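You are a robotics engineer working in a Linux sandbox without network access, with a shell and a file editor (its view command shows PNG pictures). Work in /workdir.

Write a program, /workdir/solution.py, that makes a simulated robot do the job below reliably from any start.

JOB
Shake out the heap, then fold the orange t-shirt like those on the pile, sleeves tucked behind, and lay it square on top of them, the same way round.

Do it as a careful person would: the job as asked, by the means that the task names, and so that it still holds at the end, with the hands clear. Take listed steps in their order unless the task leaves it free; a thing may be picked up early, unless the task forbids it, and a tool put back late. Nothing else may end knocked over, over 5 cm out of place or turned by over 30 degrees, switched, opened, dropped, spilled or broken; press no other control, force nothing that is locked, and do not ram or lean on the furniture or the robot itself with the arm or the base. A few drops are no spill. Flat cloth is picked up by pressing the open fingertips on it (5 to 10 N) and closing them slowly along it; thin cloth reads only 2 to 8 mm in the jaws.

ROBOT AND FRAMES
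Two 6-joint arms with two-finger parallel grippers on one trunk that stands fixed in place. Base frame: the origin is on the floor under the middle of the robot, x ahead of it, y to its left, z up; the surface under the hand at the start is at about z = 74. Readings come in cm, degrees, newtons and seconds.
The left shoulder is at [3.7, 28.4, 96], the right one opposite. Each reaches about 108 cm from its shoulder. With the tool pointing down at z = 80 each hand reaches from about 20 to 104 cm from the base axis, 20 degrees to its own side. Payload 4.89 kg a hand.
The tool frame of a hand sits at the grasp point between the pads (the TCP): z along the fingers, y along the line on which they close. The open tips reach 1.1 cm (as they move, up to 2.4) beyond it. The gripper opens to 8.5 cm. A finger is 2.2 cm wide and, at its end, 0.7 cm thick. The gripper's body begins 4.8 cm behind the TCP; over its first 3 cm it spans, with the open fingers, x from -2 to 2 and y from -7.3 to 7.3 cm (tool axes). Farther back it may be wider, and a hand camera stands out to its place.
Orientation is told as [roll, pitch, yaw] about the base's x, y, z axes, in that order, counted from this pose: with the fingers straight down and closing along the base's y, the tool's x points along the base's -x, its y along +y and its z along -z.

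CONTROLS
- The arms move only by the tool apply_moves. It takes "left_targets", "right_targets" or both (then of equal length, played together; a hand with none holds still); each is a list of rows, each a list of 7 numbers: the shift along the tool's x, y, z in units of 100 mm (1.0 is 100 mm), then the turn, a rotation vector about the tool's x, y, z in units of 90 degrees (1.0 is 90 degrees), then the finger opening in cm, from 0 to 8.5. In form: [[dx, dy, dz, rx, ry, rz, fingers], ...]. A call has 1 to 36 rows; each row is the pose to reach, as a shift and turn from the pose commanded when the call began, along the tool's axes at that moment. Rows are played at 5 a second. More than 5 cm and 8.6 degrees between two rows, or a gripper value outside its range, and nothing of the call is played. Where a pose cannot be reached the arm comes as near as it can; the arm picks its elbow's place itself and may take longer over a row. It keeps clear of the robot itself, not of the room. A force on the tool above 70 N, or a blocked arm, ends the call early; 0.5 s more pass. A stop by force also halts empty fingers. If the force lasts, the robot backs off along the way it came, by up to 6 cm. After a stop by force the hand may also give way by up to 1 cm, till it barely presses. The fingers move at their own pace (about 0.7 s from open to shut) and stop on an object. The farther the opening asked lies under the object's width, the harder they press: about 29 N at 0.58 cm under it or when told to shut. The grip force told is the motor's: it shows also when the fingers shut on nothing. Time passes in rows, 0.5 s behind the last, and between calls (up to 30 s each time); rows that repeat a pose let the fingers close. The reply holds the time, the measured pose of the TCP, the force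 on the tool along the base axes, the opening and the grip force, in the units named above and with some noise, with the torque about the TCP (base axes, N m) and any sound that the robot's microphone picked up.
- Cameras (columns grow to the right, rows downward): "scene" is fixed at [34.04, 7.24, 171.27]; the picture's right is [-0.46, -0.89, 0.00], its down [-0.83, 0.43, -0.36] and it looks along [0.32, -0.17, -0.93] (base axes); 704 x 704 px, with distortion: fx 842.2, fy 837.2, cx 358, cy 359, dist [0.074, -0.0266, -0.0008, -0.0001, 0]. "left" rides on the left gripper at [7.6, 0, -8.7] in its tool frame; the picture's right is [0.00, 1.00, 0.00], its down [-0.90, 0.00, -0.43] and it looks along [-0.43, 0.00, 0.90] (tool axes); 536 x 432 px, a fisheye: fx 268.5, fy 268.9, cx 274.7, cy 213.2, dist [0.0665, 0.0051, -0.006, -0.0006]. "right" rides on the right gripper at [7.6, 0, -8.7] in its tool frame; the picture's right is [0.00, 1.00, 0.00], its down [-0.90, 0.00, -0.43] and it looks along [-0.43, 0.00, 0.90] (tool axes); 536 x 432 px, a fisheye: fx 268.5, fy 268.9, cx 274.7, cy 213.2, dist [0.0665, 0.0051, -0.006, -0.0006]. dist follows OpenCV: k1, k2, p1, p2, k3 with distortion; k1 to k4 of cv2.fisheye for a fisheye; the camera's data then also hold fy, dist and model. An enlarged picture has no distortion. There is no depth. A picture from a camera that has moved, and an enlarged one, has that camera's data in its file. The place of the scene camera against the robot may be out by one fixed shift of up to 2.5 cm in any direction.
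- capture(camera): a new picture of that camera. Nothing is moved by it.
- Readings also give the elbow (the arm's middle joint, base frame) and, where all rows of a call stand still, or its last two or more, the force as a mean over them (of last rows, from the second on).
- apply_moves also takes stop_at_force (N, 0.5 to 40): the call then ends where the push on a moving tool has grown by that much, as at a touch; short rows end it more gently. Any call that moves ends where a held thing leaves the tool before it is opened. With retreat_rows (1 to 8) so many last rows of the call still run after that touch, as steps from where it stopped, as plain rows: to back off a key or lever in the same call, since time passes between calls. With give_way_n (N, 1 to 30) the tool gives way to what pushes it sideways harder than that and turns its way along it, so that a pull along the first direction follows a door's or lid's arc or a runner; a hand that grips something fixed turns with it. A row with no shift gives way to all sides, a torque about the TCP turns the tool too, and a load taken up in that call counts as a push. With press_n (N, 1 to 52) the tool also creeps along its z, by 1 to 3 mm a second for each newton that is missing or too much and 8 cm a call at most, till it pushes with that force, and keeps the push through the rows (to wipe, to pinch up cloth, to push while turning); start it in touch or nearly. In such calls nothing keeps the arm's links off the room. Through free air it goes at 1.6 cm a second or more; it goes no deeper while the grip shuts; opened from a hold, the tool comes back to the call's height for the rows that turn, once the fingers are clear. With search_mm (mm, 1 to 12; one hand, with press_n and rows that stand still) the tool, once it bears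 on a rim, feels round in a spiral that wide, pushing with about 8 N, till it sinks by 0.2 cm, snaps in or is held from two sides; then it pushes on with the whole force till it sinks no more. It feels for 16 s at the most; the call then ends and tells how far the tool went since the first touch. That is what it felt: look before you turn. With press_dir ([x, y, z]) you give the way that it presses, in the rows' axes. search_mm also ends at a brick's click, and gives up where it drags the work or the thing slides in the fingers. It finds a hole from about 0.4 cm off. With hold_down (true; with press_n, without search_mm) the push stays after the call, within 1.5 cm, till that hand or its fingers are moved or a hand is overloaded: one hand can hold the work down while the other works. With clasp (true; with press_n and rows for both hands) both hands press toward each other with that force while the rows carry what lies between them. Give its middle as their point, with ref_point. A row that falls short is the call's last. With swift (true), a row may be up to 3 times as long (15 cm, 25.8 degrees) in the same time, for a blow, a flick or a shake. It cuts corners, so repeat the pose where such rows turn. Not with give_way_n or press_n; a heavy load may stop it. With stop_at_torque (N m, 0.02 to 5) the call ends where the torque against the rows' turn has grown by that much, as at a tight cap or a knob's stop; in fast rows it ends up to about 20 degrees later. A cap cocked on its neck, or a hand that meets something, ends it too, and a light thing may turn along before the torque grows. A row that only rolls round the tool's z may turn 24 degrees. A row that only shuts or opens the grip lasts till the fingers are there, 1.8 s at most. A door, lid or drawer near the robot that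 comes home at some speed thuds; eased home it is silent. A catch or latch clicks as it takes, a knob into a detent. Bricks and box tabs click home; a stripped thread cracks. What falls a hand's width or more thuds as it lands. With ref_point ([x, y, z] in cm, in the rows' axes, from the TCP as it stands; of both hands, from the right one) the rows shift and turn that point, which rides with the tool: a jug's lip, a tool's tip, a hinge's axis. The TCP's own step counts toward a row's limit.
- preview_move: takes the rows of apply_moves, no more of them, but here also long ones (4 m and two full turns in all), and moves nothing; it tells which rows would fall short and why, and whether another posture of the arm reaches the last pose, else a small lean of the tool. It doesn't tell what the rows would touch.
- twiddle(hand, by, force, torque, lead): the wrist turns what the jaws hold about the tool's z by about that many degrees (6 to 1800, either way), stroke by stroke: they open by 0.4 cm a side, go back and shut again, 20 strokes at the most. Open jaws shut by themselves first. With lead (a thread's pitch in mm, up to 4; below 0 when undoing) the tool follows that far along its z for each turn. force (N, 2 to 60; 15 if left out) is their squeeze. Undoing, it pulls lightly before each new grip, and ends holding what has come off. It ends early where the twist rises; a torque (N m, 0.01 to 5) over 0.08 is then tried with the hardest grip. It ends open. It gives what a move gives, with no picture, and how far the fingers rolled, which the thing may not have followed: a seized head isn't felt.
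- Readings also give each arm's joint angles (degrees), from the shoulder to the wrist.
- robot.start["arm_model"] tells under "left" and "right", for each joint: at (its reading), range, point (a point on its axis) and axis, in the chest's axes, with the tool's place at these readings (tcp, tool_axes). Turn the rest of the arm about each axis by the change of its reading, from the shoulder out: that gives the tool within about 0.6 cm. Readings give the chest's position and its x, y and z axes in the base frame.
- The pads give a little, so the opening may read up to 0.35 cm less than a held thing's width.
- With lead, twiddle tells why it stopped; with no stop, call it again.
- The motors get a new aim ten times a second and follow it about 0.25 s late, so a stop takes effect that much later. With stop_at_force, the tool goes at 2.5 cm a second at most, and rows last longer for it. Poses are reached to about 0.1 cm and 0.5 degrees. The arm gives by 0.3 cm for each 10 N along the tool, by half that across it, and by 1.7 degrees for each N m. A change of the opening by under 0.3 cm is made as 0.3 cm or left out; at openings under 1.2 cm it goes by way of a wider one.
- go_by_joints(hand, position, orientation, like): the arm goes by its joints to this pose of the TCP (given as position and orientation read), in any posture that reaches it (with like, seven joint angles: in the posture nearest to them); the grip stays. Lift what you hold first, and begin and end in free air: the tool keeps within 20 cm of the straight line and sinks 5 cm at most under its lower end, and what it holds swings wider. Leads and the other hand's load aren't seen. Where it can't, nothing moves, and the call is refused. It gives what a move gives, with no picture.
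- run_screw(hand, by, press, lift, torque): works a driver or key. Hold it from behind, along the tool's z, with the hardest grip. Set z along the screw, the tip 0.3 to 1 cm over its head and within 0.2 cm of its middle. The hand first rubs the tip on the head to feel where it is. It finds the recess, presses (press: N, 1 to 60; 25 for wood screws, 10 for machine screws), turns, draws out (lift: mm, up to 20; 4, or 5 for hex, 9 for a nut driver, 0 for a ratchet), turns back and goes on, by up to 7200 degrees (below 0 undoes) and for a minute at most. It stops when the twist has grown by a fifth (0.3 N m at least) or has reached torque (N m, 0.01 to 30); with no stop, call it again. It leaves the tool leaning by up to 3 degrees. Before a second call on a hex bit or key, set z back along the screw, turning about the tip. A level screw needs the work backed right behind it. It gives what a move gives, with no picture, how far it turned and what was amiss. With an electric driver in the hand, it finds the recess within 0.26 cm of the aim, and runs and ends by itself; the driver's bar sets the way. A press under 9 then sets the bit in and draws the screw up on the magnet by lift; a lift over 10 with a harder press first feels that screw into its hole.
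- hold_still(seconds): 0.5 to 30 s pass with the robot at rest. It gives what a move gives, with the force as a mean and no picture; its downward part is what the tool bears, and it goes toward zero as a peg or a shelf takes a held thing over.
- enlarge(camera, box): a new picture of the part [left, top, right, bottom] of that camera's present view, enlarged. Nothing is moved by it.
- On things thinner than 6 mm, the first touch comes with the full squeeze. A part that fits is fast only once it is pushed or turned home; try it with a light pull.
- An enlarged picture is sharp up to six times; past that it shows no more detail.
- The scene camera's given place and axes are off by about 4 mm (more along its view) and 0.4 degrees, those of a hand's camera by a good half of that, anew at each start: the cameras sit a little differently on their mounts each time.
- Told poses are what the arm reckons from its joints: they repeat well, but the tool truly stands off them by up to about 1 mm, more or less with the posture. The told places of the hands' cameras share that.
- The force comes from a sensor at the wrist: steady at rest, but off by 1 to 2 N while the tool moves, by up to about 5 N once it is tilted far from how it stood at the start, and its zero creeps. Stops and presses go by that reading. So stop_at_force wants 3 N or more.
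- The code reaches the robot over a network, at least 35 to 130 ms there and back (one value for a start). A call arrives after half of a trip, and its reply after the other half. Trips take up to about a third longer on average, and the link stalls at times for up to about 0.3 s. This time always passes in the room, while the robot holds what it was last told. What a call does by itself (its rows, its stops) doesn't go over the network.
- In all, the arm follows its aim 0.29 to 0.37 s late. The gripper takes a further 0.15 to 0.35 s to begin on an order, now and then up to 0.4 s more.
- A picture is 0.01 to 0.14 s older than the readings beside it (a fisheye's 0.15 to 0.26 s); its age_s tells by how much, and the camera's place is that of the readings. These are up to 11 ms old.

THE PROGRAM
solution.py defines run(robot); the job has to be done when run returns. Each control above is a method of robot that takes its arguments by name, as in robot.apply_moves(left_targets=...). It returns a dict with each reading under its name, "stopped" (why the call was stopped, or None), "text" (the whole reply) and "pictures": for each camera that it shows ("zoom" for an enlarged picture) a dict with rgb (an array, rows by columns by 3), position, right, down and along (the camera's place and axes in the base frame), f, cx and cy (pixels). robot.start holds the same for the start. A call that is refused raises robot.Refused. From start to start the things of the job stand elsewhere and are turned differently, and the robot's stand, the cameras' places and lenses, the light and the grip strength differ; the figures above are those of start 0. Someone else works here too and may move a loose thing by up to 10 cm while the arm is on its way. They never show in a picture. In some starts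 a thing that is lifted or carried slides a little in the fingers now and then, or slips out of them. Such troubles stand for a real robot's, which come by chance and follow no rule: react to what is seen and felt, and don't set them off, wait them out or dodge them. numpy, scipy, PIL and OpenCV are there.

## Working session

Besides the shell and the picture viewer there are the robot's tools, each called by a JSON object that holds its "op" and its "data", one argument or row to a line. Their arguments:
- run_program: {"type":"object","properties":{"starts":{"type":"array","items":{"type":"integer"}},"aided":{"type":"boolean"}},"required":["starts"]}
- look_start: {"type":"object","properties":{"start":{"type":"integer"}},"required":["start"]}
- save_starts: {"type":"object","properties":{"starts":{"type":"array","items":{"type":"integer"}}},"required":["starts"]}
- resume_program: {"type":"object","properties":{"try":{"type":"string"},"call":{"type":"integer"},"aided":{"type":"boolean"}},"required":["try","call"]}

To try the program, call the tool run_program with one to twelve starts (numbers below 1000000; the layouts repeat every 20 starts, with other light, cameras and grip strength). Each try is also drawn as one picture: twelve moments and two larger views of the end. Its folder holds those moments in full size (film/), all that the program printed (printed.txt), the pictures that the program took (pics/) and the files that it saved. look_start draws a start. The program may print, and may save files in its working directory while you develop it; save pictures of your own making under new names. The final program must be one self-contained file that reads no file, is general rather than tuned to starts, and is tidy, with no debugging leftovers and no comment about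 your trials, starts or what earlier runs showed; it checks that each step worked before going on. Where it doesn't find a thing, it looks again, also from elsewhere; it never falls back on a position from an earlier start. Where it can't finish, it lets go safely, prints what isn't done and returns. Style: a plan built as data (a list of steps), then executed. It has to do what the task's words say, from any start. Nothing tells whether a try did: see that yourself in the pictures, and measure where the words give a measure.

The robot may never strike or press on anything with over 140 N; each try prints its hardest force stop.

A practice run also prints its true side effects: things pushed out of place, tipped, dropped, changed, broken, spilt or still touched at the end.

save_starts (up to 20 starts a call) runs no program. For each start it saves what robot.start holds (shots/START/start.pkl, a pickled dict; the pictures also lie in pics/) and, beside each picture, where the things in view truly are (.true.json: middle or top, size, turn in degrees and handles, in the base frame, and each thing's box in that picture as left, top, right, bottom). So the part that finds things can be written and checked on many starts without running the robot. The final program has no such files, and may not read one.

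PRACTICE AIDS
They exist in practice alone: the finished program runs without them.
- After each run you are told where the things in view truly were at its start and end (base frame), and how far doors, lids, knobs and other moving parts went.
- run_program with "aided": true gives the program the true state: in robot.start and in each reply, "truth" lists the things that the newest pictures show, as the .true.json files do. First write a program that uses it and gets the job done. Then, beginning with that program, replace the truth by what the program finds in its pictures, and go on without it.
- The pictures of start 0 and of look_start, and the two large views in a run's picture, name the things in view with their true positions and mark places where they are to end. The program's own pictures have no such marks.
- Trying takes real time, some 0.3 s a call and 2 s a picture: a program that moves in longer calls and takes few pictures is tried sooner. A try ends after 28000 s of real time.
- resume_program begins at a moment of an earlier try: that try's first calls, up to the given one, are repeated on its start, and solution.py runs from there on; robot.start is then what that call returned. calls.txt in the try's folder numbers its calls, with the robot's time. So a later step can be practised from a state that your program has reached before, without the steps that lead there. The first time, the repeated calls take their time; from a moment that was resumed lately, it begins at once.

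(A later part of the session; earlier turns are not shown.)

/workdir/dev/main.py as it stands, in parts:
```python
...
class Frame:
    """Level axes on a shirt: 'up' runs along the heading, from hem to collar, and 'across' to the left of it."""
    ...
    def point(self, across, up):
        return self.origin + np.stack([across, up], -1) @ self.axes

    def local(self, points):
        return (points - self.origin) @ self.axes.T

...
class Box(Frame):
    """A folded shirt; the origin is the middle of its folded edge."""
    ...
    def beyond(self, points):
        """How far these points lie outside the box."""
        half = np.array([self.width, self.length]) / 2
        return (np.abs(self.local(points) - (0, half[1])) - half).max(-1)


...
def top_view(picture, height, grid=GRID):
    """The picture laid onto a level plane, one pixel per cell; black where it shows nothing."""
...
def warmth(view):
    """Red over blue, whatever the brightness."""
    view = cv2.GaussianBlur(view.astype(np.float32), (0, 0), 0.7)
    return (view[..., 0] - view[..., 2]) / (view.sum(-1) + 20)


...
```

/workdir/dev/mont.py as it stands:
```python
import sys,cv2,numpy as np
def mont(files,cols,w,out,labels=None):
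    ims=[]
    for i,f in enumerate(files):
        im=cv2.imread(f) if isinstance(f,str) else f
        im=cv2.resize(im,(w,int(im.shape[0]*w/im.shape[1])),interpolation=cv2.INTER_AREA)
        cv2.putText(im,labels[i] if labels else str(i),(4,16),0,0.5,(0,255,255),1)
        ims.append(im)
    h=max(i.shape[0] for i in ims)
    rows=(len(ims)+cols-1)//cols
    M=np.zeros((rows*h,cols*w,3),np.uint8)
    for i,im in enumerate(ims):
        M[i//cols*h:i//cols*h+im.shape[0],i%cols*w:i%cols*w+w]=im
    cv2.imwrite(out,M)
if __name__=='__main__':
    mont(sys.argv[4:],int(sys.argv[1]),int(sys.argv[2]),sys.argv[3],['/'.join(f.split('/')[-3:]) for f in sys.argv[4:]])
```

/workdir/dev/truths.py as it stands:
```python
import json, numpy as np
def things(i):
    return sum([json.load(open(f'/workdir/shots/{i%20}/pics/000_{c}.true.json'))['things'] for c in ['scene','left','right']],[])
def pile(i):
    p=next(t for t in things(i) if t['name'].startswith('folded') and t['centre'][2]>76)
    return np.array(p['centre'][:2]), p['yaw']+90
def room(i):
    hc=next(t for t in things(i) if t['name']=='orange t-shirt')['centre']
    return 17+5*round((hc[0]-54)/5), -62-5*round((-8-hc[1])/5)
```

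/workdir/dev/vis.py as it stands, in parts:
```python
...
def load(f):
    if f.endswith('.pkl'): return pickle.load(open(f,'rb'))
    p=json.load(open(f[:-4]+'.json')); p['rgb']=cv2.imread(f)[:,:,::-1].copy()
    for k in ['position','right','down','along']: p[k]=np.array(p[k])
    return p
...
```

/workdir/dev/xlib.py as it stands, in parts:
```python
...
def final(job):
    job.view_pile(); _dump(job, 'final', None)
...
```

View /tmp/w/a.png

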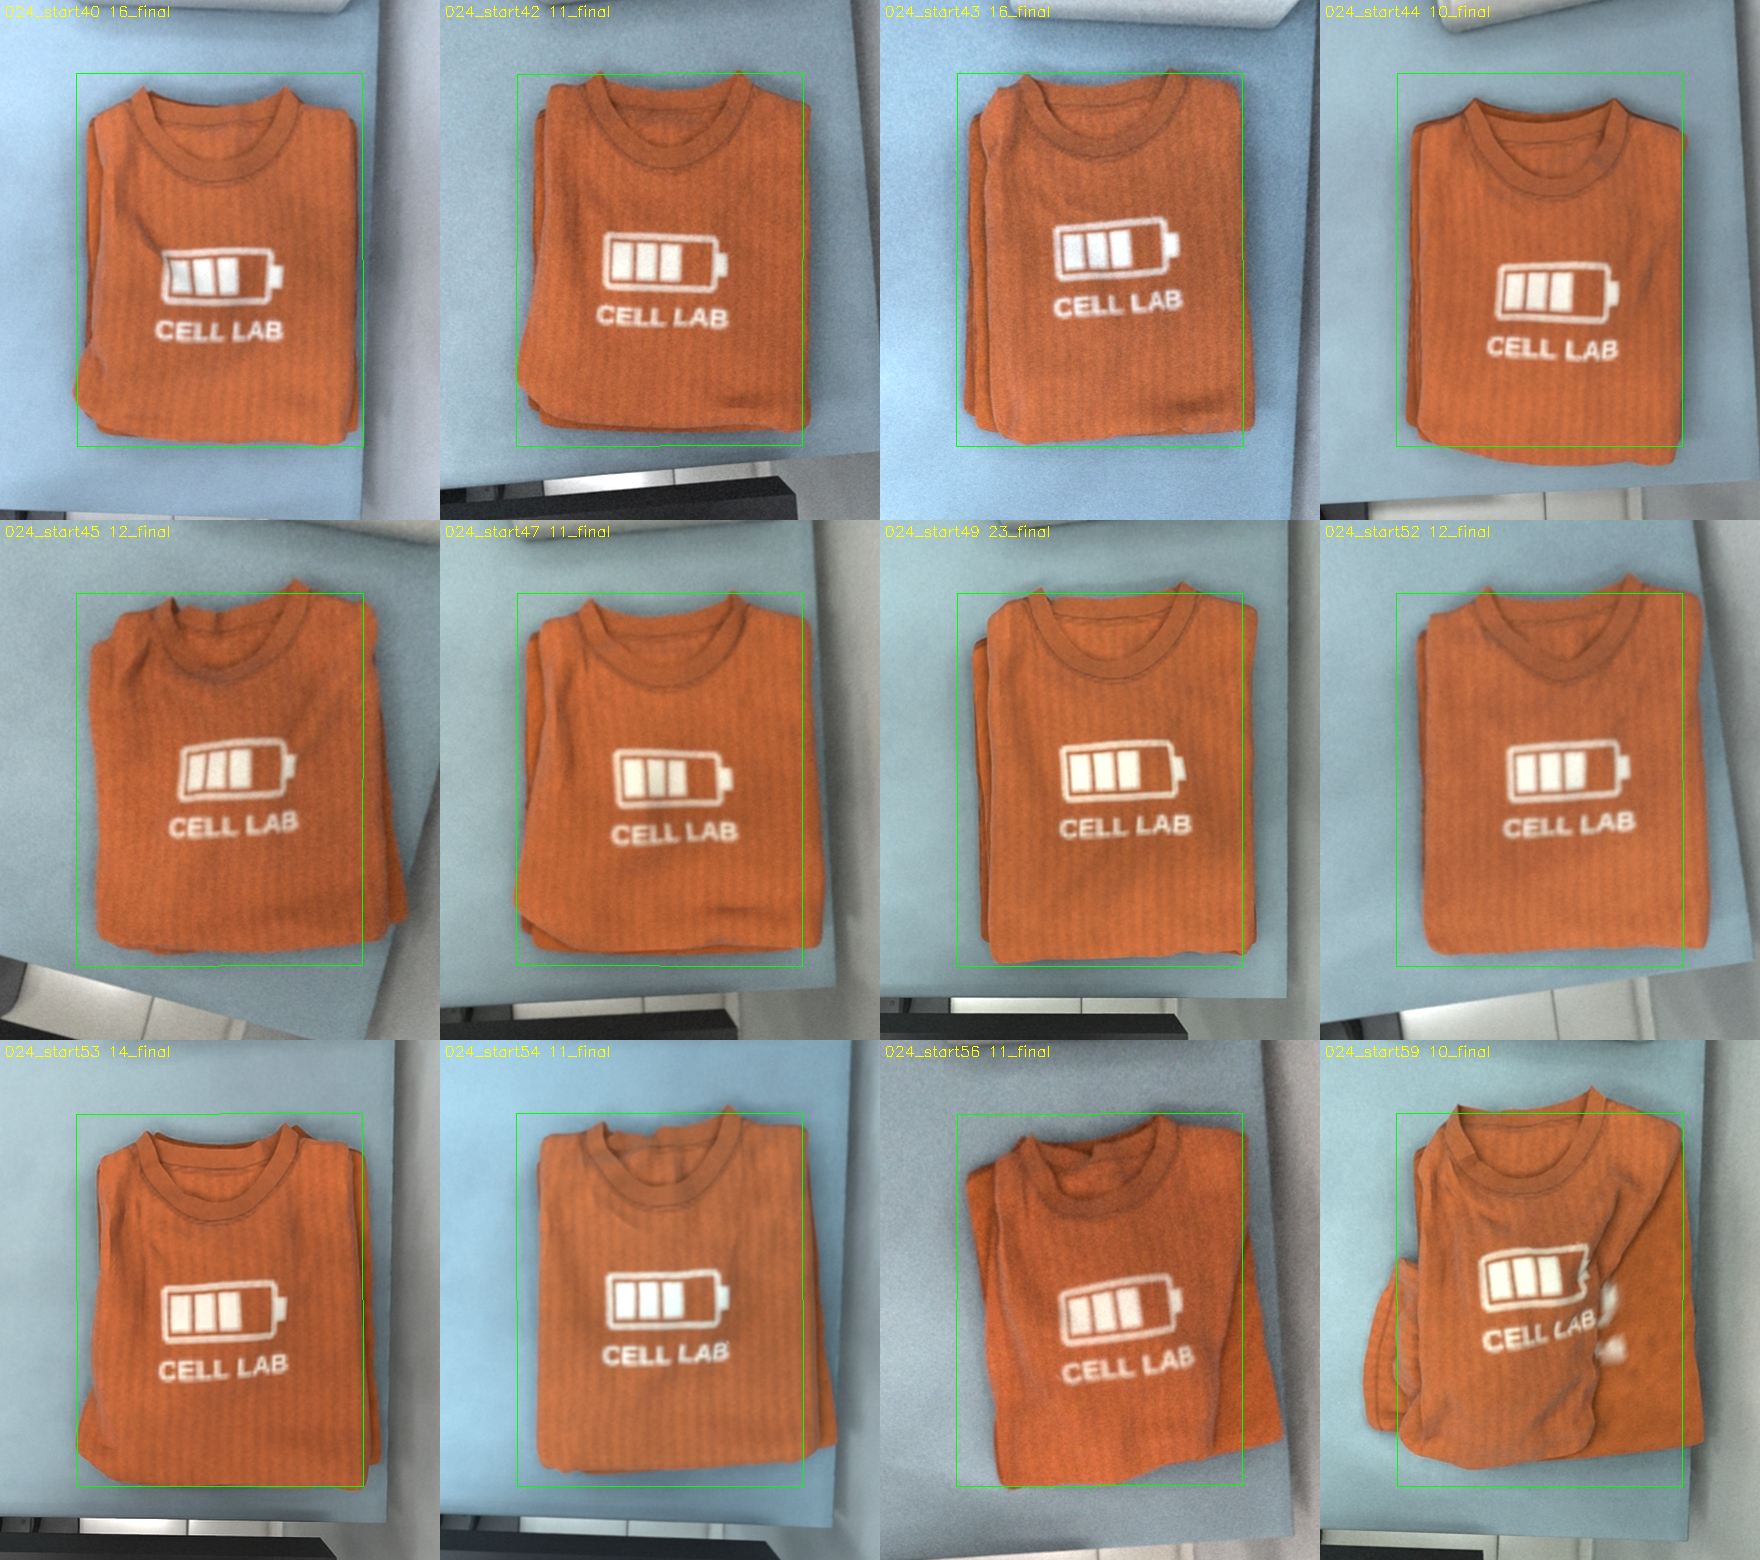

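View /tmp/w/b.png

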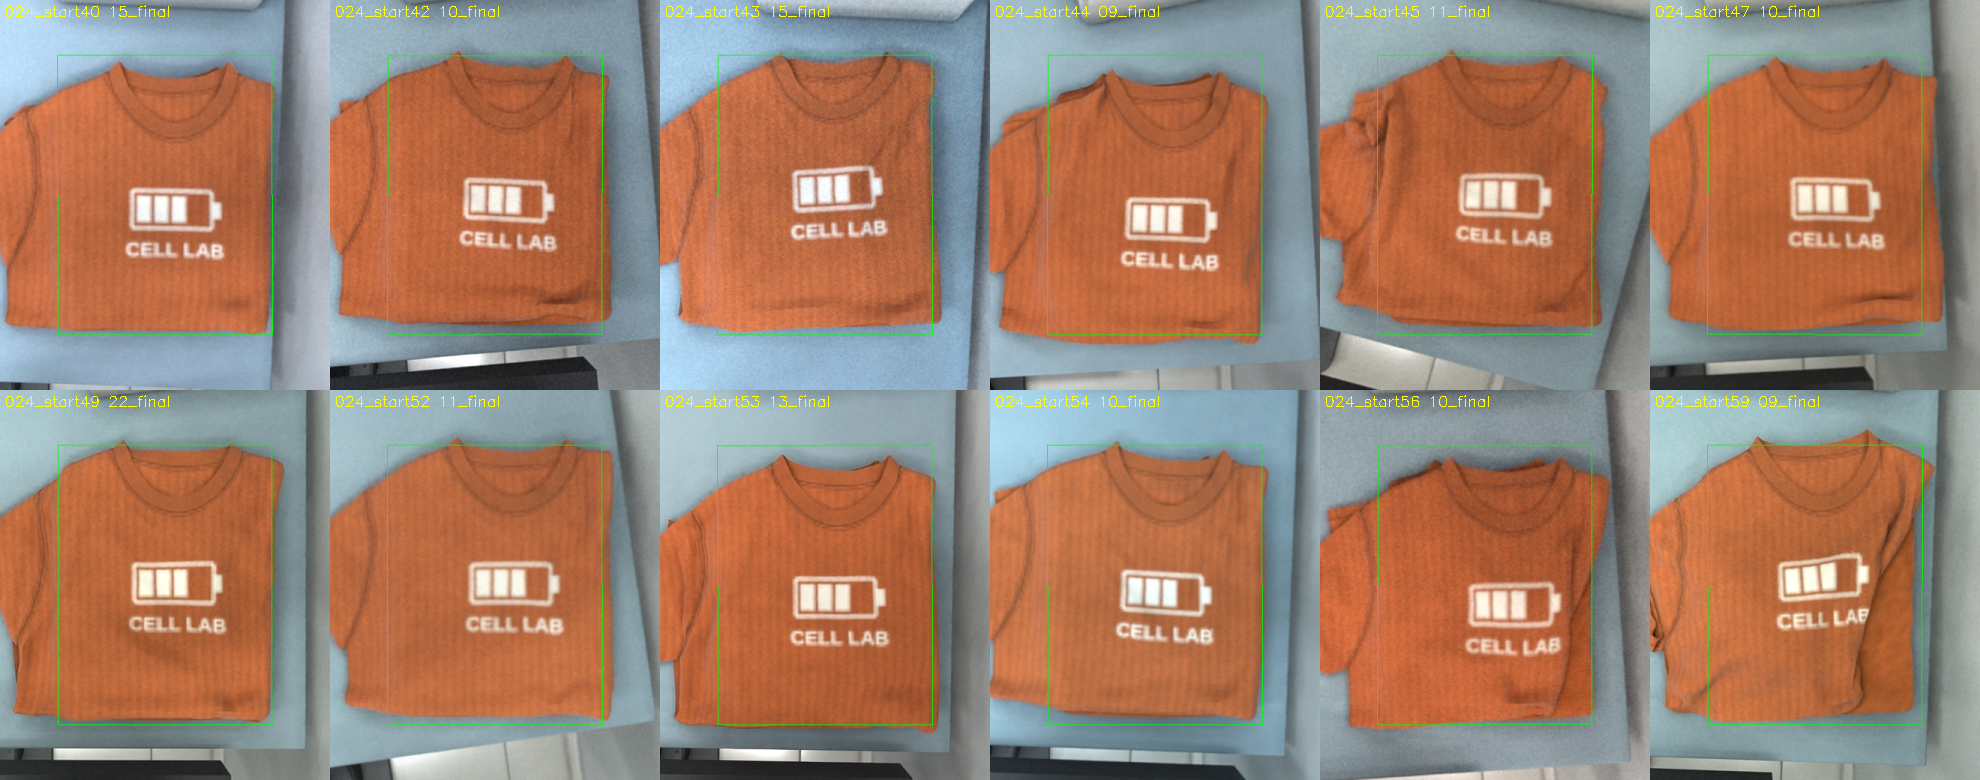

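```bash
cd /workdir; cat > /tmp/w/pm.py <<'EOF'
import sys,glob,pickle,re; sys.path.insert(0,'/workdir/dev')
from main import *
import truths
for d in sorted(glob.glob(f'/workdir/runs/{sys.argv[1]}_*'),key=lambda f:int(f.split('start')[1])):
    s=int(d.split('start')[1]); c,h=truths.pile(s); fr=Frame(c,h); out=[s]
    for f in sorted(glob.glob(d+'/look*final.pkl'))[-2:]:
        D=pickle.load(open(f,'rb'))
        for t in D['truth']:
            if t['name'].startswith('folded') and t['centre'][2]>76: out+=['| pile',fr.local(np.array(t['centre'][:2])).round(1).tolist(),t['yaw']+90-h]; now=Frame(np.array(t['centre'][:2]),t['yaw']+90)
    t=next(t for t in D['truth'] if t['name']=='orange t-shirt'); b=Box(**D['pile'])
    print(*out,'| meas',fr.local(b.middle).round(1),round(b.heading-h,1),round(b.width,1),round(b.length,1),round(D['pile_top'],1),'| shirt',now.local(np.array(t['centre'][:2])).round(1),'neck',now.local(np.array(t['neck'][:2])).round(1),'top',t['top_z'])
print(t)
EOF
python3 /tmp/w/pm.py 024; for d in runs/024_*; do echo $d; grep -A8 'STEP tuck the left' $d/printed.txt | grep -E 'press_n' | cut -c1-200; done; grep -A30 'STEP tuck the left' runs/024_start49/printed.txt | cut -c1-330 | head -14
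```

```text
runs/024_start40
   #184 rows 8 t 435.8 +3.9 real 32 L [36.8, -35.5, 80.8] [5, -2, -119] o0.28 F[-3.1, 2.1, 6.6] R [57.2, -38.0, 80.8] [0, 0, 1] o0.73 F[-0.8, 0.2, 11.0] {'press_n': 7} 
runs/024_start42
   #121 rows 8 t 272.7 +3.6 real 59 L [29.4, -32.8, 80.7] [4, -6, -127] o0.51 F[-2.7, 1.3, 6.6] R [50.1, -37.9, 80.7] [0, 0, -7] o0.65 F[-1.4, 1.2, 9.8] {'press_n': 7} 
runs/024_start43
   #177 rows 8 t 407.8 +3.6 real 27 L [42.2, -31.9, 80.7] [0, 0, 2] o0.59 F[-1.0, 0.7, 9.7] R [66.5, -32.4, 80.7] [0, 0, 2] o0.86 F[-0.4, 0.3, 13.1] {'press_n': 7} 
runs/024_start44
   #111 rows 8 t 247.3 +2.9 real 48 L [37.1, -42.8, 80.7] [5, -1, -124] o0.48 F[-3.2, 2.2, 6.9] R [58.0, -47.1, 80.7] [0, 0, -4] o0.53 F[2.0, -0.4, 7.8] {'press_n': 7} 
runs/024_start45
   #133 rows 8 t 307.8 +3.0 real 47 L [30.6, -39.4, 80.6] [-8, 1, 13] o0.72 F[-1.9, 3.1, 9.7] R [54.0, -35.6, 80.7] [0, 0, 13] o0.68 F[0.2, 0.3, 13.5] {'press_n': 7} 
runs/024_start47
   #121 rows 8 t 280.7 +3.0 real 51 L [30.1, -37.7, 81.0] [0, -29, -124] o0.46 F[-3.7, -0.3, 9.0] R [49.1, -42.7, 80.7] [0, 0, -4] o0.84 F[-1.5, 0.0, 13.6] {'press_n': 7} 
runs/024_start49
   #269 rows 8 t 616.3 +3.2 real 20 L [26.5, -35.9, 80.8] [-29, 19, -6] o0.36 F[0.2, 2.6, 3.9] R [50.1, -39.0, 80.8] [0, 0, -2] o0.68 F[0.0, 1.0, 10.7] {'press_n': 7} 
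runs/024_start52
   #135 rows 8 t 313.1 +2.9 real 25 L [32.6, -40.0, 80.8] [-8, 2, -10] o0.36 F[-1.3, 3.8, 6.8] R [55.4, -45.4, 80.7] [0, 0, -9] o0.68 F[2.0, 2.0, 9.8] {'press_n': 7} 
runs/024_start53
   #153 rows 8 t 349.4 +3.5 real 34 L [26.7, -32.7, 80.7] [7, -10, -121] o0.48 F[-0.2, 2.9, 10.9] R [47.5, -35.7, 80.7] [0, 0, 0] o0.60 F[0.6, 1.4, 8.7] {'press_n': 7} 
runs/024_start54
   #121 rows 8 t 286.1 +2.6 real 38 L [27.1, -32.6, 80.5] [-20, 8, -1] o0.53 F[-1.2, 2.8, 5.5] R [50.0, -34.4, 80.7] [0, 0, 0] o0.44 F[-1.6, 1.6, 8.1] {'press_n': 7} 
runs/024_start56
   #121 rows 8 t 271.0 +3.3 real 50 L [28.9, -48.4, 80.9] [-29, 10, -7] o0.29 F[-0.6, 0.9, 2.4] R [51.3, -52.9, 81.0] [0, 0, -4] o0.68 F[-0.9, 1.3, 18.1] {'press_n': 7} 
runs/024_start59
   #111 rows 8 t 250.2 +4.1 real 59 L [29.0, -48.4, 80.7] [1, -27, -119] o0.07 F[-2.3, -1.1, 5.2] R [52.9, -51.3, 80.6] [0, 0, 1] o0.44 F[0.1, 1.4, 3.7] {'press_n': 7} 
STEP tuck the left side and sleeve behind and lay the shirt down call 127 t 296.4
   #128 rows 21 t 301.4 +5.0 real 3 L [42.2, 18.1, 135.9] [0, 0, 0] o8.52 F[-0.4, 0.1, 0.2] R [45.0, -40.0, 136.0] [0, 8, 0] o8.52 F[0.4, -0.4, -1.2]  
LOOK 11 final call 130 area 1242.5625 ([[51.1, -25.3, 74.6], [48.2, -54.0, 79.2], [45.6, -43.0, 78.7], [48.0, -25.0, 74.5]], [58.7, -48.3, 78.1], 0.38, 81.9)
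ONPILE neck [-2.29 -0.43] mid [-1.57 -0.41] turn -2.3 over 7.0
   #131 rows 19 t 306.4 +5.0 real 3 L [25.6, -37.1, 101.4] [-12, 11, -3] o5.44 F[0.3, 0.3, 1.4] R [49.4, -39.5, 98.0] [0, 0, -1] o6.72 F[0.6, -1.4, -0.7]   left hand out of reach, approached as far as the arm can: row 16 (row 16: the arm would meet the other arm; short by 3.4 cm and 7.0 degrees)
   #132 rows 4 t 307.3 +0.9 real 1 L [25.7, -37.1, 100.9] [-12, 12, -3] o5.44 F[0.9, 0.6, 1.4] R [49.4, -39.5, 96.1] [0, 0, -1] o6.72 F[0.5, 0.1, 0.2]   left hand out of reach, approached as far as the arm can: row 1 (row 1: the arm would meet the other arm; short by 3.1 cm and 7.0 degrees)
   #133 rows 4 t 308.2 +0.9 real 1 L [25.6, -37.1, 100.8] [-12, 12, -3] o5.44 F[0.8, 0.2, 1.1] R [49.4, -39.5, 95.2] [0, 0, -2] o6.72 F[0.3, -0.1, -0.6]   left hand out of reach, approached as far as the arm can: row 1 (row 1: the arm would meet the other arm; short by 3.2 cm and 7.0 degrees)
   #134 rows 4 t 309.2 +1.0 real 1 L [25.7, -37.1, 100.6] [-13, 13, -3] o5.44 F[0.6, 0.5, 0.7] R [49.4, -39.4, 94.8] [0, 0, -1] o6.72 F[0.1, -0.5, -0.2]   left hand out of reach, approached as far as the arm can: row 1 (row 1: the arm would meet the other arm; short by 3.1 cm and 7.0 degrees)
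   #135 rows 4 t 310.1 +0.9 real 1 L [25.7, -37.1, 100.5] [-13, 13, -3] o5.44 F[0.4, 0.8, 0.8] R [49.3, -39.4, 94.6] [0, 0, -1] o6.72 F[0.6, -0.1, -0.6]   left hand out of reach, approached as far as the arm can: row 1 (row 1: the arm would meet the other arm; short by 3.0 cm and 6.0 degrees)
   #136 rows 4 t 311.0 +0.9 real 1 L [25.7, -37.1, 100.5] [-13, 13, -3] o5.44 F[0.6, 1.0, 0.1] R [49.4, -39.4, 94.4] [0, 0, -2] o6.72 F[0.2, -0.5, -1.1]   left hand out of reach, approached as far as the arm can: row 1 (row 1: the arm would meet the other arm; short by 3.1 cm and 7.0 degrees)
   #137 rows 4 t 312.0 +1.0 real 1 L [25.7, -37.1, 100.5] [-13, 13, -3] o5.44 F[0.3, 1.0, 0.4] R [49.4, -39.4, 94.4] [0, 0, -1] o6.72 F[-0.1, -0.2, -0.8]   left hand out of reach, approached as far as the arm can: row 1 (row 1: the arm would meet the other arm; short by 3.1 cm and 7.0 degrees)
   #138 rows 4 t 312.9 +0.9 real 1 L [25.7, -37.1, 100.5] [-13, 13, -3] o5.44 F[0.6, 0.8, 0.5] R [49.4, -39.4, 94.4] [0, 0, -1] o6.72 F[-0.2, -0.1, -0.8]   left hand out of reach, approached as far as the arm can: row 1 (row 1: the arm would meet the other arm; short by 3.1 cm and 7.0 degrees)
   #139 rows 4 t 313.8 +0.9 real 1 L [25.7, -37.1, 100.5] [-13, 13, -3] o5.44 F[0.6, 1.0, 0.8] R [49.4, -39.4, 94.3] [0, 0, -1] o6.72 F[0.3, 0.1, 0.1]   left hand out of reach, approached as far as the arm can: row 1 (row 1: the arm would meet the other arm; short by 3.1 cm and 7.0 degrees)
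   #140 rows 4 t 314.8 +1.0 real 1 L [25.7, -37.1, 100.5] [-13, 13, -3] o5.44 F[0.6, 0.9, 0.4] R [49.4, -39.4, 94.3] [0, 0, -2] o6.72 F[-0.5, 0.3, -1.0]   left hand out of reach, approached as far as the arm can: row 1 (row 1: the arm would meet the other arm; short by 3.1 cm and 7.0 degrees)Traceback (most recent call last):
  File "/tmp/w/pm.py", line 11, in <module>
    print(*out,'| meas',fr.local(b.middle).round(1),round(b.heading-h,1),round(b.width,1),round(b.length,1),round(D['pile_top'],1),'| shirt',now.local(np.array(t['centre'][:2])).round(1),'neck',now.local(np.array(t['neck'][:2])).round(1),'top',t['top_z'])
                                                                                                                                             ^^^
NameError: name 'now' is not defined. Did you mean: 'pow'?
```

```bash
cd /workdir; sed -i 's/fr=Frame(c,h); out=\[s\]/now=fr=Frame(c,h); out=[s]/' /tmp/w/pm.py; python3 /tmp/w/pm.py 024; python3 -c "
import sys; sys.path.insert(0,'dev'); import truths
for t in truths.things(0)[:5]: print(t)"; grep -h FOLDS runs/024_*/printed.txt | cut -c1-200
```

```text
40 | meas [ 0.  -0.2] -1.0 27.7 35.6 77.9 | shirt [ 0.1 -1.7] neck [ 0.5 15.6] top 82.9
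42 | meas [-0.1  0.3] -1.3 27.9 35.8 77.9 | shirt [-0.8 -0.8] neck [-0.3 17. ] top 82.7
43 | meas [-0.3 -0.1] -1.0 27.7 35.5 78.0 | shirt [-1.3 -1.1] neck [-0.  17.6] top 82.0
44 | meas [ 0. -1.] -1.4 28.0 35.9 77.9 | shirt [-1.9 -2.8] neck [-0.2 14.8] top 83.5
45 | meas [-0.1  0.1] -1.7 28.1 36.0 77.7 | shirt [-2.5 -1.2] neck [-0.5 16.9] top 83.9
47 | meas [-0.2  0. ] -1.0 27.8 35.6 77.9 | shirt [-0.9 -1.1] neck [ 0.1 16.5] top 82.1
49 | meas [-0.2 -0.3] -1.3 27.9 36.0 77.7 | shirt [-1.8 -0.7] neck [-1.1 18.6] top 82.5
52 | meas [-0.1  0.1] -1.3 28.1 36.0 77.7 | shirt [-2.5 -0.7] neck [-1.9 17.8] top 82.2
53 | meas [ 0.2 -0.4] -1.0 27.9 35.7 77.6 | shirt [-1.1 -2.1] neck [-0.3 15.8] top 82.6
54 | meas [0.3 0.1] -1.6 27.7 35.6 77.9 | shirt [-1.9 -0.7] neck [ 0.1 17.1] top 82.4
56 | meas [-0.4 -0.4] -0.7 28.0 35.9 77.8 | shirt [-1.2 -0.8] neck [ 1.2 15.7] top 84.1
59 | meas [0.3 0.2] -0.6 27.7 35.4 77.9 | shirt [ 3.5 -0.3] neck [ 1.5 19.1] top 86.3
{'name': 'orange t-shirt', 'centre': [43.4, -56.3, 80.2], 'corners': [[28.4, -64.0, 79.2], [61.0, -73.9, 78.3], [62.9, -51.2, 78.8], [30.0, -42.4, 74.6]], 'top_z': 86.3, 'own_corners': [[32.3, -44.9, 74.2], [35.5, -49.5, 79.9], [61.4, -53.8, 78.3], [53.0, -58.3, 78.4]], 'lies_open': 0.24, 'neck': [62.8, -57.6, 78.0]}
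{'name': 'orange t-shirt', 'centre': [58.2, -6.7, 78.4], 'corners': [[49.1, 0.4, 74.3], [51.6, -21.2, 74.7], [69.1, -13.9, 75.0], [64.5, 0.8, 80.1]], 'top_z': 88.4, 'own_corners': [[48.8, -7.5, 74.4], [59.2, -4.9, 74.2], [50.2, -19.3, 75.2], [51.3, -0.8, 74.1]], 'lies_open': 0.12, 'neck': [69.1, -9.9, 74.5], 'box': [277, 342, 501, 542]}
{'name': 'folded orange t-shirt', 'centre': [50.4, -45.7, 76.9], 'size': [28.6, 37.2, 2.0], 'yaw': -88.0, 'tilt': 0, 'foot_top_z': [76.0, 77.9], 'box': [525, 205, 719, 529]}
{'name': 'folded orange t-shirt', 'centre': [52.0, -45.1, 74.9], 'size': [28.6, 37.2, 2.0], 'yaw': -90.0, 'tilt': 0, 'foot_top_z': [73.6, 76.2], 'box': [517, 217, 684, 528]}
{'name': 'white shirt tub', 'centre': [88.6, -44.2, 78.2], 'size': [29.0, 22.0, 8.4], 'yaw': -90.0, 'tilt': 0, 'foot_top_z': [74.0, 82.4], 'box': [376, -2, 657, 233]}
{'name': 'orange t-shirt', 'centre': [58.2, -6.7, 78.4], 'corners': [[49.1, 0.4, 74.3], [51.6, -21.2, 74.7], [69.1, -13.9, 75.0], [64.5, 0.8, 80.1]], 'top_z': 88.4, 'own_corners': [[48.8, -7.5, 74.4], [59.2, -4.9, 74.2], [50.2, -19.3, 75.2], [51.3, -0.8, 74.1]], 'lies_open': 0.12, 'neck': [69.1, -9.9, 74.5], 'box': [59, 117, 181, 250]}
FOLDS depth 34.2 [70.   3.8] -0.8 edges [[-24.4, -24.3, -26.0, -27.4, -28.4, -29.3, -27.8, -23.0], [23.3, 23.4, 24.4, 26.0, 27.5, 28.6, 25.9, 21.9]]
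FOLDS depth 34.2 [69.7  3.4] 0.5 edges [[-12.5, -12.5, -12.6, -12.9, -12.9, -12.9, -13.2, -13.5], [24.4, 24.4, 25.1, 26.3, 28.0, 29.0, 28.0, 22.7]]
FOLDS depth 35.3 [70.7  6.9] 0.0 edges [[-24.2, -24.2, -27.0, -28.7, -30.0, -30.7, -28.2, -23.0], [24.5, 24.5, 25.5, 27.0, 28.5, 29.5, 29.5, 24.7]]
FOLDS depth 35.0 [70.5  6.2] -0.2 edges [[-14.4, -14.1, -13.9, -13.8, -14.1, -13.8, -13.8, -14.1], [24.5, 24.6, 25.6, 27.1, 28.6, 29.8, 29.9, 24.9]]
FOLDS depth 36.6 [70.7  9. ] -0.6 edges [[-23.9, -24.3, -24.0, -28.8, -29.5, -30.4, -30.6, -22.9], [23.6, 23.1, 24.1, 25.9, 27.2, 28.5, 26.5, 21.6]]
FOLDS depth 36.2 [70.4  8.4] -1.5 edges [[-13.6, -14.0, -13.9, -13.8, -13.7, -13.3, -13.2, -13.1], [23.1, 22.7, 24.3, 26.2, 27.5, 28.4, 25.7, 20.8]]
FOLDS depth 35.4 [70.2  0.8] 0.2 edges [[-24.5, -24.0, -25.0, -26.1, -27.1, -28.3, -26.4, -21.9], [23.7, 23.6, 25.6, 27.9, 28.6, 29.1, 28.6, 23.3]]
FOLDS depth 35.0 [69.9  0.2] 0.5 edges [[-13.2, -13.2, -13.8, -14.1, -14.1, -14.1, -14.2, -14.2], [24.2, 23.9, 26.1, 28.4, 28.8, 29.3, 28.8, 23.5]]
FOLDS depth 35.9 [71.1  9.5] 0.9 edges [[-24.8, -24.8, -28.9, -29.2, -29.5, -30.8, -29.9, -24.7], [22.9, 22.4, 22.8, 25.0, 26.2, 27.1, 25.3, 20.7]]
FOLDS depth 35.7 [70.8  9.4] 1.7 edges [[-14.0, -14.1, -14.2, -14.6, -14.7, -14.8, -14.7, -14.3], [22.7, 22.1, 22.5, 24.6, 26.0, 27.1, 25.3, 20.7]]
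FOLDS depth 34.4 [70.   1.7] 0.7 edges [[-23.4, -23.4, -27.7, -29.0, -29.3, -29.6, -26.4, -20.5], [23.3, 23.3, 24.5, 26.2, 27.6, 28.6, 25.5, 19.7]]
FOLDS depth 33.8 [69.7  1.3] -0.1 edges [[-14.9, -14.7, -14.7, -14.6, -14.4, -14.4, -14.4], [23.3, 23.0, 24.5, 26.3, 27.8, 29.0, 25.0]]
FOLDS depth 36.3 [70.9  2.9] -1.0 edges [[-24.6, -24.3, -24.0, -26.4, -28.4, -30.3, -30.2, -24.1], [24.0, 24.4, 24.7, 24.8, 26.3, 28.4, 27.2, 21.0]]
FOLDS depth 36.2 [70.6  2.9] -1.1 edges [[-14.2, -14.6, -14.5, -14.5, -14.6, -14.6, -14.0, -14.2], [24.2, 24.3, 24.4, 24.5, 26.1, 28.1, 26.7, 21.3]]
FOLDS depth 37.3 [71.2  3.6] -1.6 edges [[-25.4, -25.6, -25.5, -27.8, -29.5, -30.1, -30.3, -27.2], [22.3, 22.6, 23.0, 24.3, 26.0, 26.8, 27.2, 21.3]]
FOLDS depth 36.6 [71.   3.3] -0.8 edges [[-13.1, -13.5, -13.7, -14.2, -14.1, -14.3, -14.2, -14.4], [22.9, 23.4, 23.5, 24.5, 26.1, 27.4, 27.7, 21.2]]
FOLDS depth 34.9 [70.7  1.3] -1.0 edges [[-26.0, -26.1, -27.6, -29.8, -31.9, -31.1, -29.8, -24.5], [22.2, 22.3, 24.4, 26.2, 27.7, 27.6, 25.4, 18.9]]
FOLDS depth 35.3 [70.6  0.6] -1.6 edges [[-14.7, -14.8, -14.9, -14.8, -15.0, -14.9, -14.8, -14.4], [22.0, 22.4, 24.0, 26.1, 27.7, 27.6, 25.9, 20.0]]
FOLDS depth 35.5 [71.2  5.8] -0.7 edges [[-24.0, -23.7, -24.2, -25.4, -26.6, -28.8, -26.0, -21.4], [23.6, 23.4, 27.2, 28.3, 29.6, 30.6, 25.4, 21.5]]
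FOLDS depth 34.9 [70.8  5.3] -1.1 edges [[-13.8, -14.0, -14.2, -14.1, -14.0, -13.9, -13.8, -13.8], [23.4, 23.4, 27.5, 28.9, 30.2, 31.3, 25.3, 20.7]]
FOLDS depth 35.3 [70.5  7.2] 0.6 edges [[-23.7, -24.0, -25.0, -26.6, -28.1, -29.9, -26.4, -22.2], [24.5, 24.2, 25.6, 27.4, 29.3, 29.8, 29.2, 24.4]]
FOLDS depth 35.0 [70.3  7.2] 1.4 edges [[-12.7, -13.1, -12.9, -13.0, -13.1, -13.2, -13.3, -13.9], [24.5, 24.4, 25.8, 27.4, 29.1, 29.7, 29.7, 24.6]]
FOLDS depth 34.8 [70.7  0.1] 0.4 edges [[-23.9, -23.9, -26.5, -29.0, -30.3, -29.8, -27.8, -22.6], [24.3, 24.5, 28.2, 30.2, 30.9, 30.4, 28.1, 24.8]]
FOLDS depth 35.0 [70.6  0.2] 1.5 edges [[-13.9, -13.5, -13.9, -14.0, -14.4, -14.5, -14.6, -14.7], [24.3, 24.4, 27.8, 29.7, 30.6, 30.5, 28.9, 24.2]]
FOLDS depth 39.2 [73.7 -1.1] 2.9 edges [[-20.1, -20.1, -20.8, -22.7, -24.7, -24.4, -24.6, -22.3, -20.2], [21.6, 24.7, 24.7, 26.8, 27.6, 28.3, 29.7, 24.2, 18.5]]
FOLDS depth 38.3 [72.9 -0.9] 2.5 edges [[-15.7, -16.1, -16.3, -16.0, -15.6, -15.5, -15.0, -14.6, -15.1], [22.3, 23.9, 23.9, 26.3, 27.1, 27.9, 29.0, 23.1, 16.9]]
```

```bash
cd /workdir; ls runs/024_start44 runs/024_start44/film; python3 -c "
import cv2; print(cv2.imread('runs/024_start44/film.png').shape)"
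```

```text
runs/024_start44:
calls.txt
film
film.png
look01_shakeout.pkl
look02_shakeout.pkl
look03_shakeout.pkl
look04_openup.pkl
look05_openup.pkl
look06_layflat.pkl
look07_foldlowerhalf.pkl
look08_tuckrightside.pkl
look09_final.pkl
look10_final.pkl
pics
printed.txt
solution.py

runs/024_start44/film:
00_0s.png
01_18s.png
02_36s.png
03_59s.png
04_79s.png
05_98s.png
06_110s.png
07_133s.png
08_161s.png
09_191s.png
10_231s.png
11_263s.png
(1000, 1280, 3)
```

View /workdir/runs/024_start44/film.png

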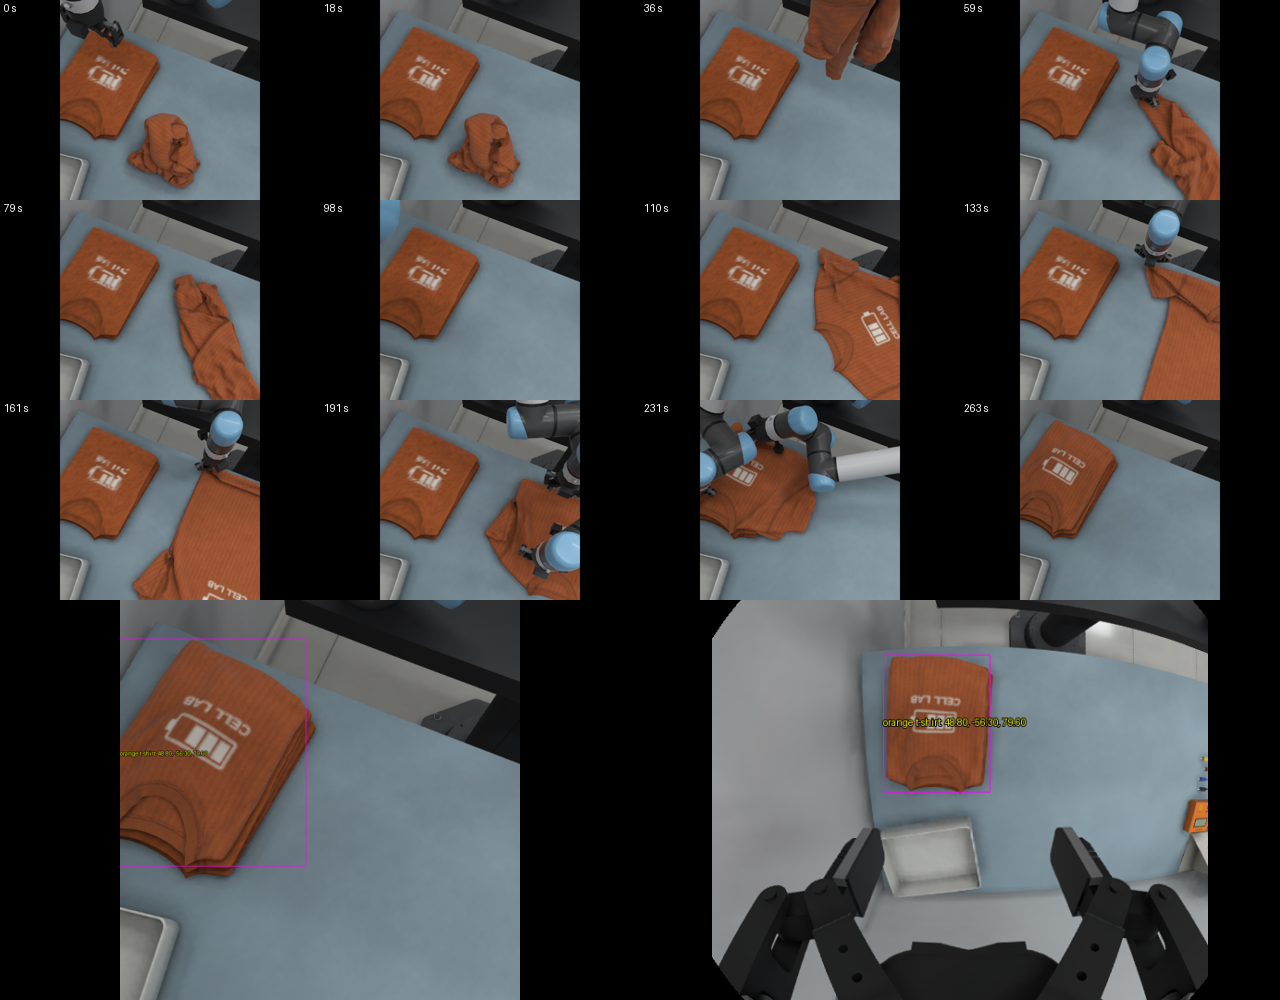

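```bash
cd /workdir; for d in runs/024_*; do grep '^LOOK' $d/printed.txt | tail -5 | awk '{printf "%s %s  ", substr($3,1,5), $NF}'; echo $d; done; python3 dev/mont.py 4 480 /tmp/w/a.png $(for s in 40 42 43 44 45 47 49 53; do ls runs/024_start$s/film/11_*; done); ls runs/024_start44/pics | tail -5
```

```text
layfl 78.5)  foldl 76.3)  tuckr 77.6)  final 82.1)  final 82.9)  runs/024_start40
layfl 77.8)  foldl 76.4)  tuckr 77.9)  final 83.5)  final 82.7)  runs/024_start42
layfl 77.8)  foldl 78.2)  tuckr 78.1)  final 81.7)  final 82.0)  runs/024_start43
layfl 77.3)  foldl 78.0)  tuckr 78.4)  final 82.1)  final 83.5)  runs/024_start44
layfl 79.2)  foldl 77.8)  tuckr 77.6)  final 82.6)  final 83.9)  runs/024_start45
layfl 78.1)  foldl 76.9)  tuckr 77.6)  final 82.8)  final 82.1)  runs/024_start47
layfl 78.3)  foldl 77.1)  tuckr 77.6)  final 81.7)  final 82.5)  runs/024_start49
layfl 77.6)  foldl 77.3)  tuckr 77.7)  final 82.1)  final 82.2)  runs/024_start52
layfl 78.2)  foldl 78.0)  tuckr 77.6)  final 81.9)  final 82.6)  runs/024_start53
layfl 77.6)  foldl 76.9)  tuckr 77.5)  final 82.3)  final 82.4)  runs/024_start54
layfl 77.8)  foldl 76.9)  tuckr 77.5)  final 81.8)  final 84.1)  runs/024_start56
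layfl 77.7)  foldl 77.9)  tuckr 79.0)  final 83.6)  final 86.3)  runs/024_start59
137_zoom.png
147_right.json
147_right.png
148_zoom.json
148_zoom.png
```

View /tmp/w/a.png

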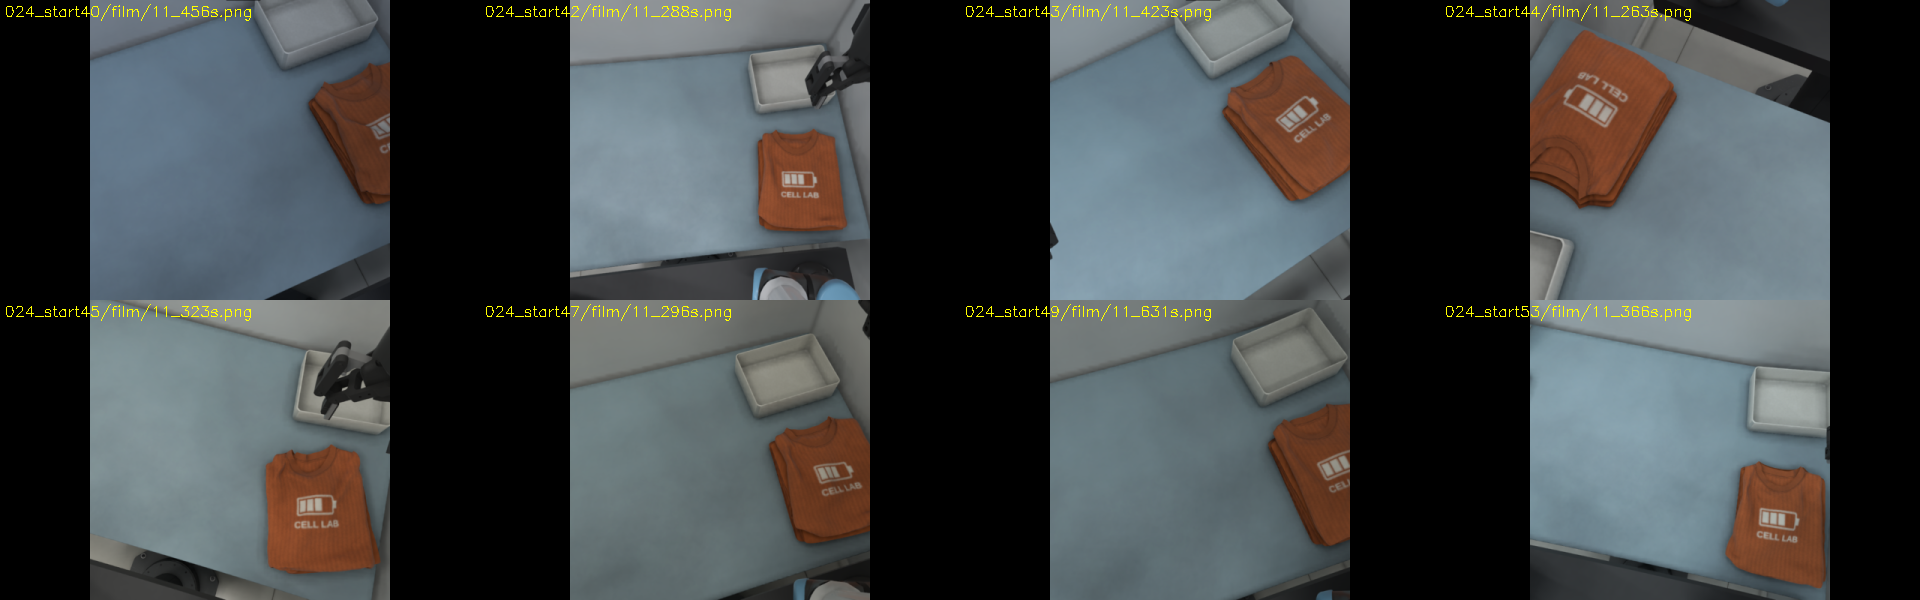

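```bash
cd /workdir; cat > /tmp/w/seg.py <<'EOF'
import sys,glob,pickle,re; sys.path[:0]=['/workdir/dev','/tmp/w']
from main import *
from mont import mont
ims=[];labs=[]
for d in sorted(glob.glob(f'/workdir/runs/{sys.argv[1]}_*'),key=lambda f:int(f.split('start')[1])):
    f=sorted(glob.glob(d+'/look*final.pkl'))[-int(sys.argv[2])]
    D=pickle.load(open(f,'rb')); b=Box(**D['pile']); G=b.point(*np.meshgrid(np.arange(20,-20,-.25),np.arange(42,-6,-.25)))
    def tv(p): 
        return top_view(p,78.7,G)
    A,B=tv(D['pics']['zoom']),tv(D['before'])
    def sat(v):
        v=cv2.GaussianBlur(v.astype(np.float32),(0,0),1); return (v[...,0]-v[...,2])/(v.sum(-1)+1)
    a,bb=warmth(A),warmth(B); core=b.beyond(G)<-3
    m=np.median(a[core]); print(d[-7:],'shirt %.3f pile %.3f table %.3f %.3f'%(m,np.median(bb[core]),np.median(a[a<0]),np.median(bb[bb<0])),np.median(A[core],0),np.median(B[core],0))
    ims.append(cv2.applyColorMap(np.clip((a-m)/0.08*128+128,0,255).astype(np.uint8),cv2.COLORMAP_TURBO)); labs.append(d[-7:])
mont([cv2.resize(i,None,fx=2,fy=2) for i in ims],6,320,'/tmp/w/a.png',labs)
EOF
python3 /tmp/w/seg.py 024 1
```

```text
start40 shirt 0.307 pile 0.345 table -0.085 -0.086 [97. 54. 34.] [97. 52. 29.]
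start42 shirt 0.330 pile 0.366 table -0.068 -0.069 [123.  66.  40.] [119.  62.  33.]
start43 shirt 0.297 pile 0.333 table -0.103 -0.104 [109.  62.  40.] [113.  63.  36.]
start44 shirt 0.326 pile 0.363 table -0.067 -0.067 [128.  70.  43.] [131.  69.  37.]
start45 shirt 0.344 pile 0.380 table -0.049 -0.050 [127.  68.  40.] [129.  67.  34.]
start47 shirt 0.350 pile 0.385 table -0.045 -0.045 [106.  57.  31.] [108.  55.  27.]
start49 shirt 0.335 pile 0.373 table -0.054 -0.055 [114.  63.  36.] [109.  58.  29.]
start52 shirt 0.324 pile 0.357 table -0.062 -0.063 [181. 103.  63.] [179.  98.  54.]
start53 shirt 0.343 pile 0.386 table -0.052 -0.053 [115.  61.  36.] [99. 50. 24.]
start54 shirt 0.295 pile 0.329 table -0.098 -0.098 [118.  70.  44.] [124.  71.  40.]
start56 shirt 0.351 pile 0.389 table -0.040 -0.040 [117.  60.  35.] [129.  65.  33.]
start59 shirt 0.317 pile 0.367 table -0.059 -0.060 [112.  64.  38.] [106.  57.  28.]
```

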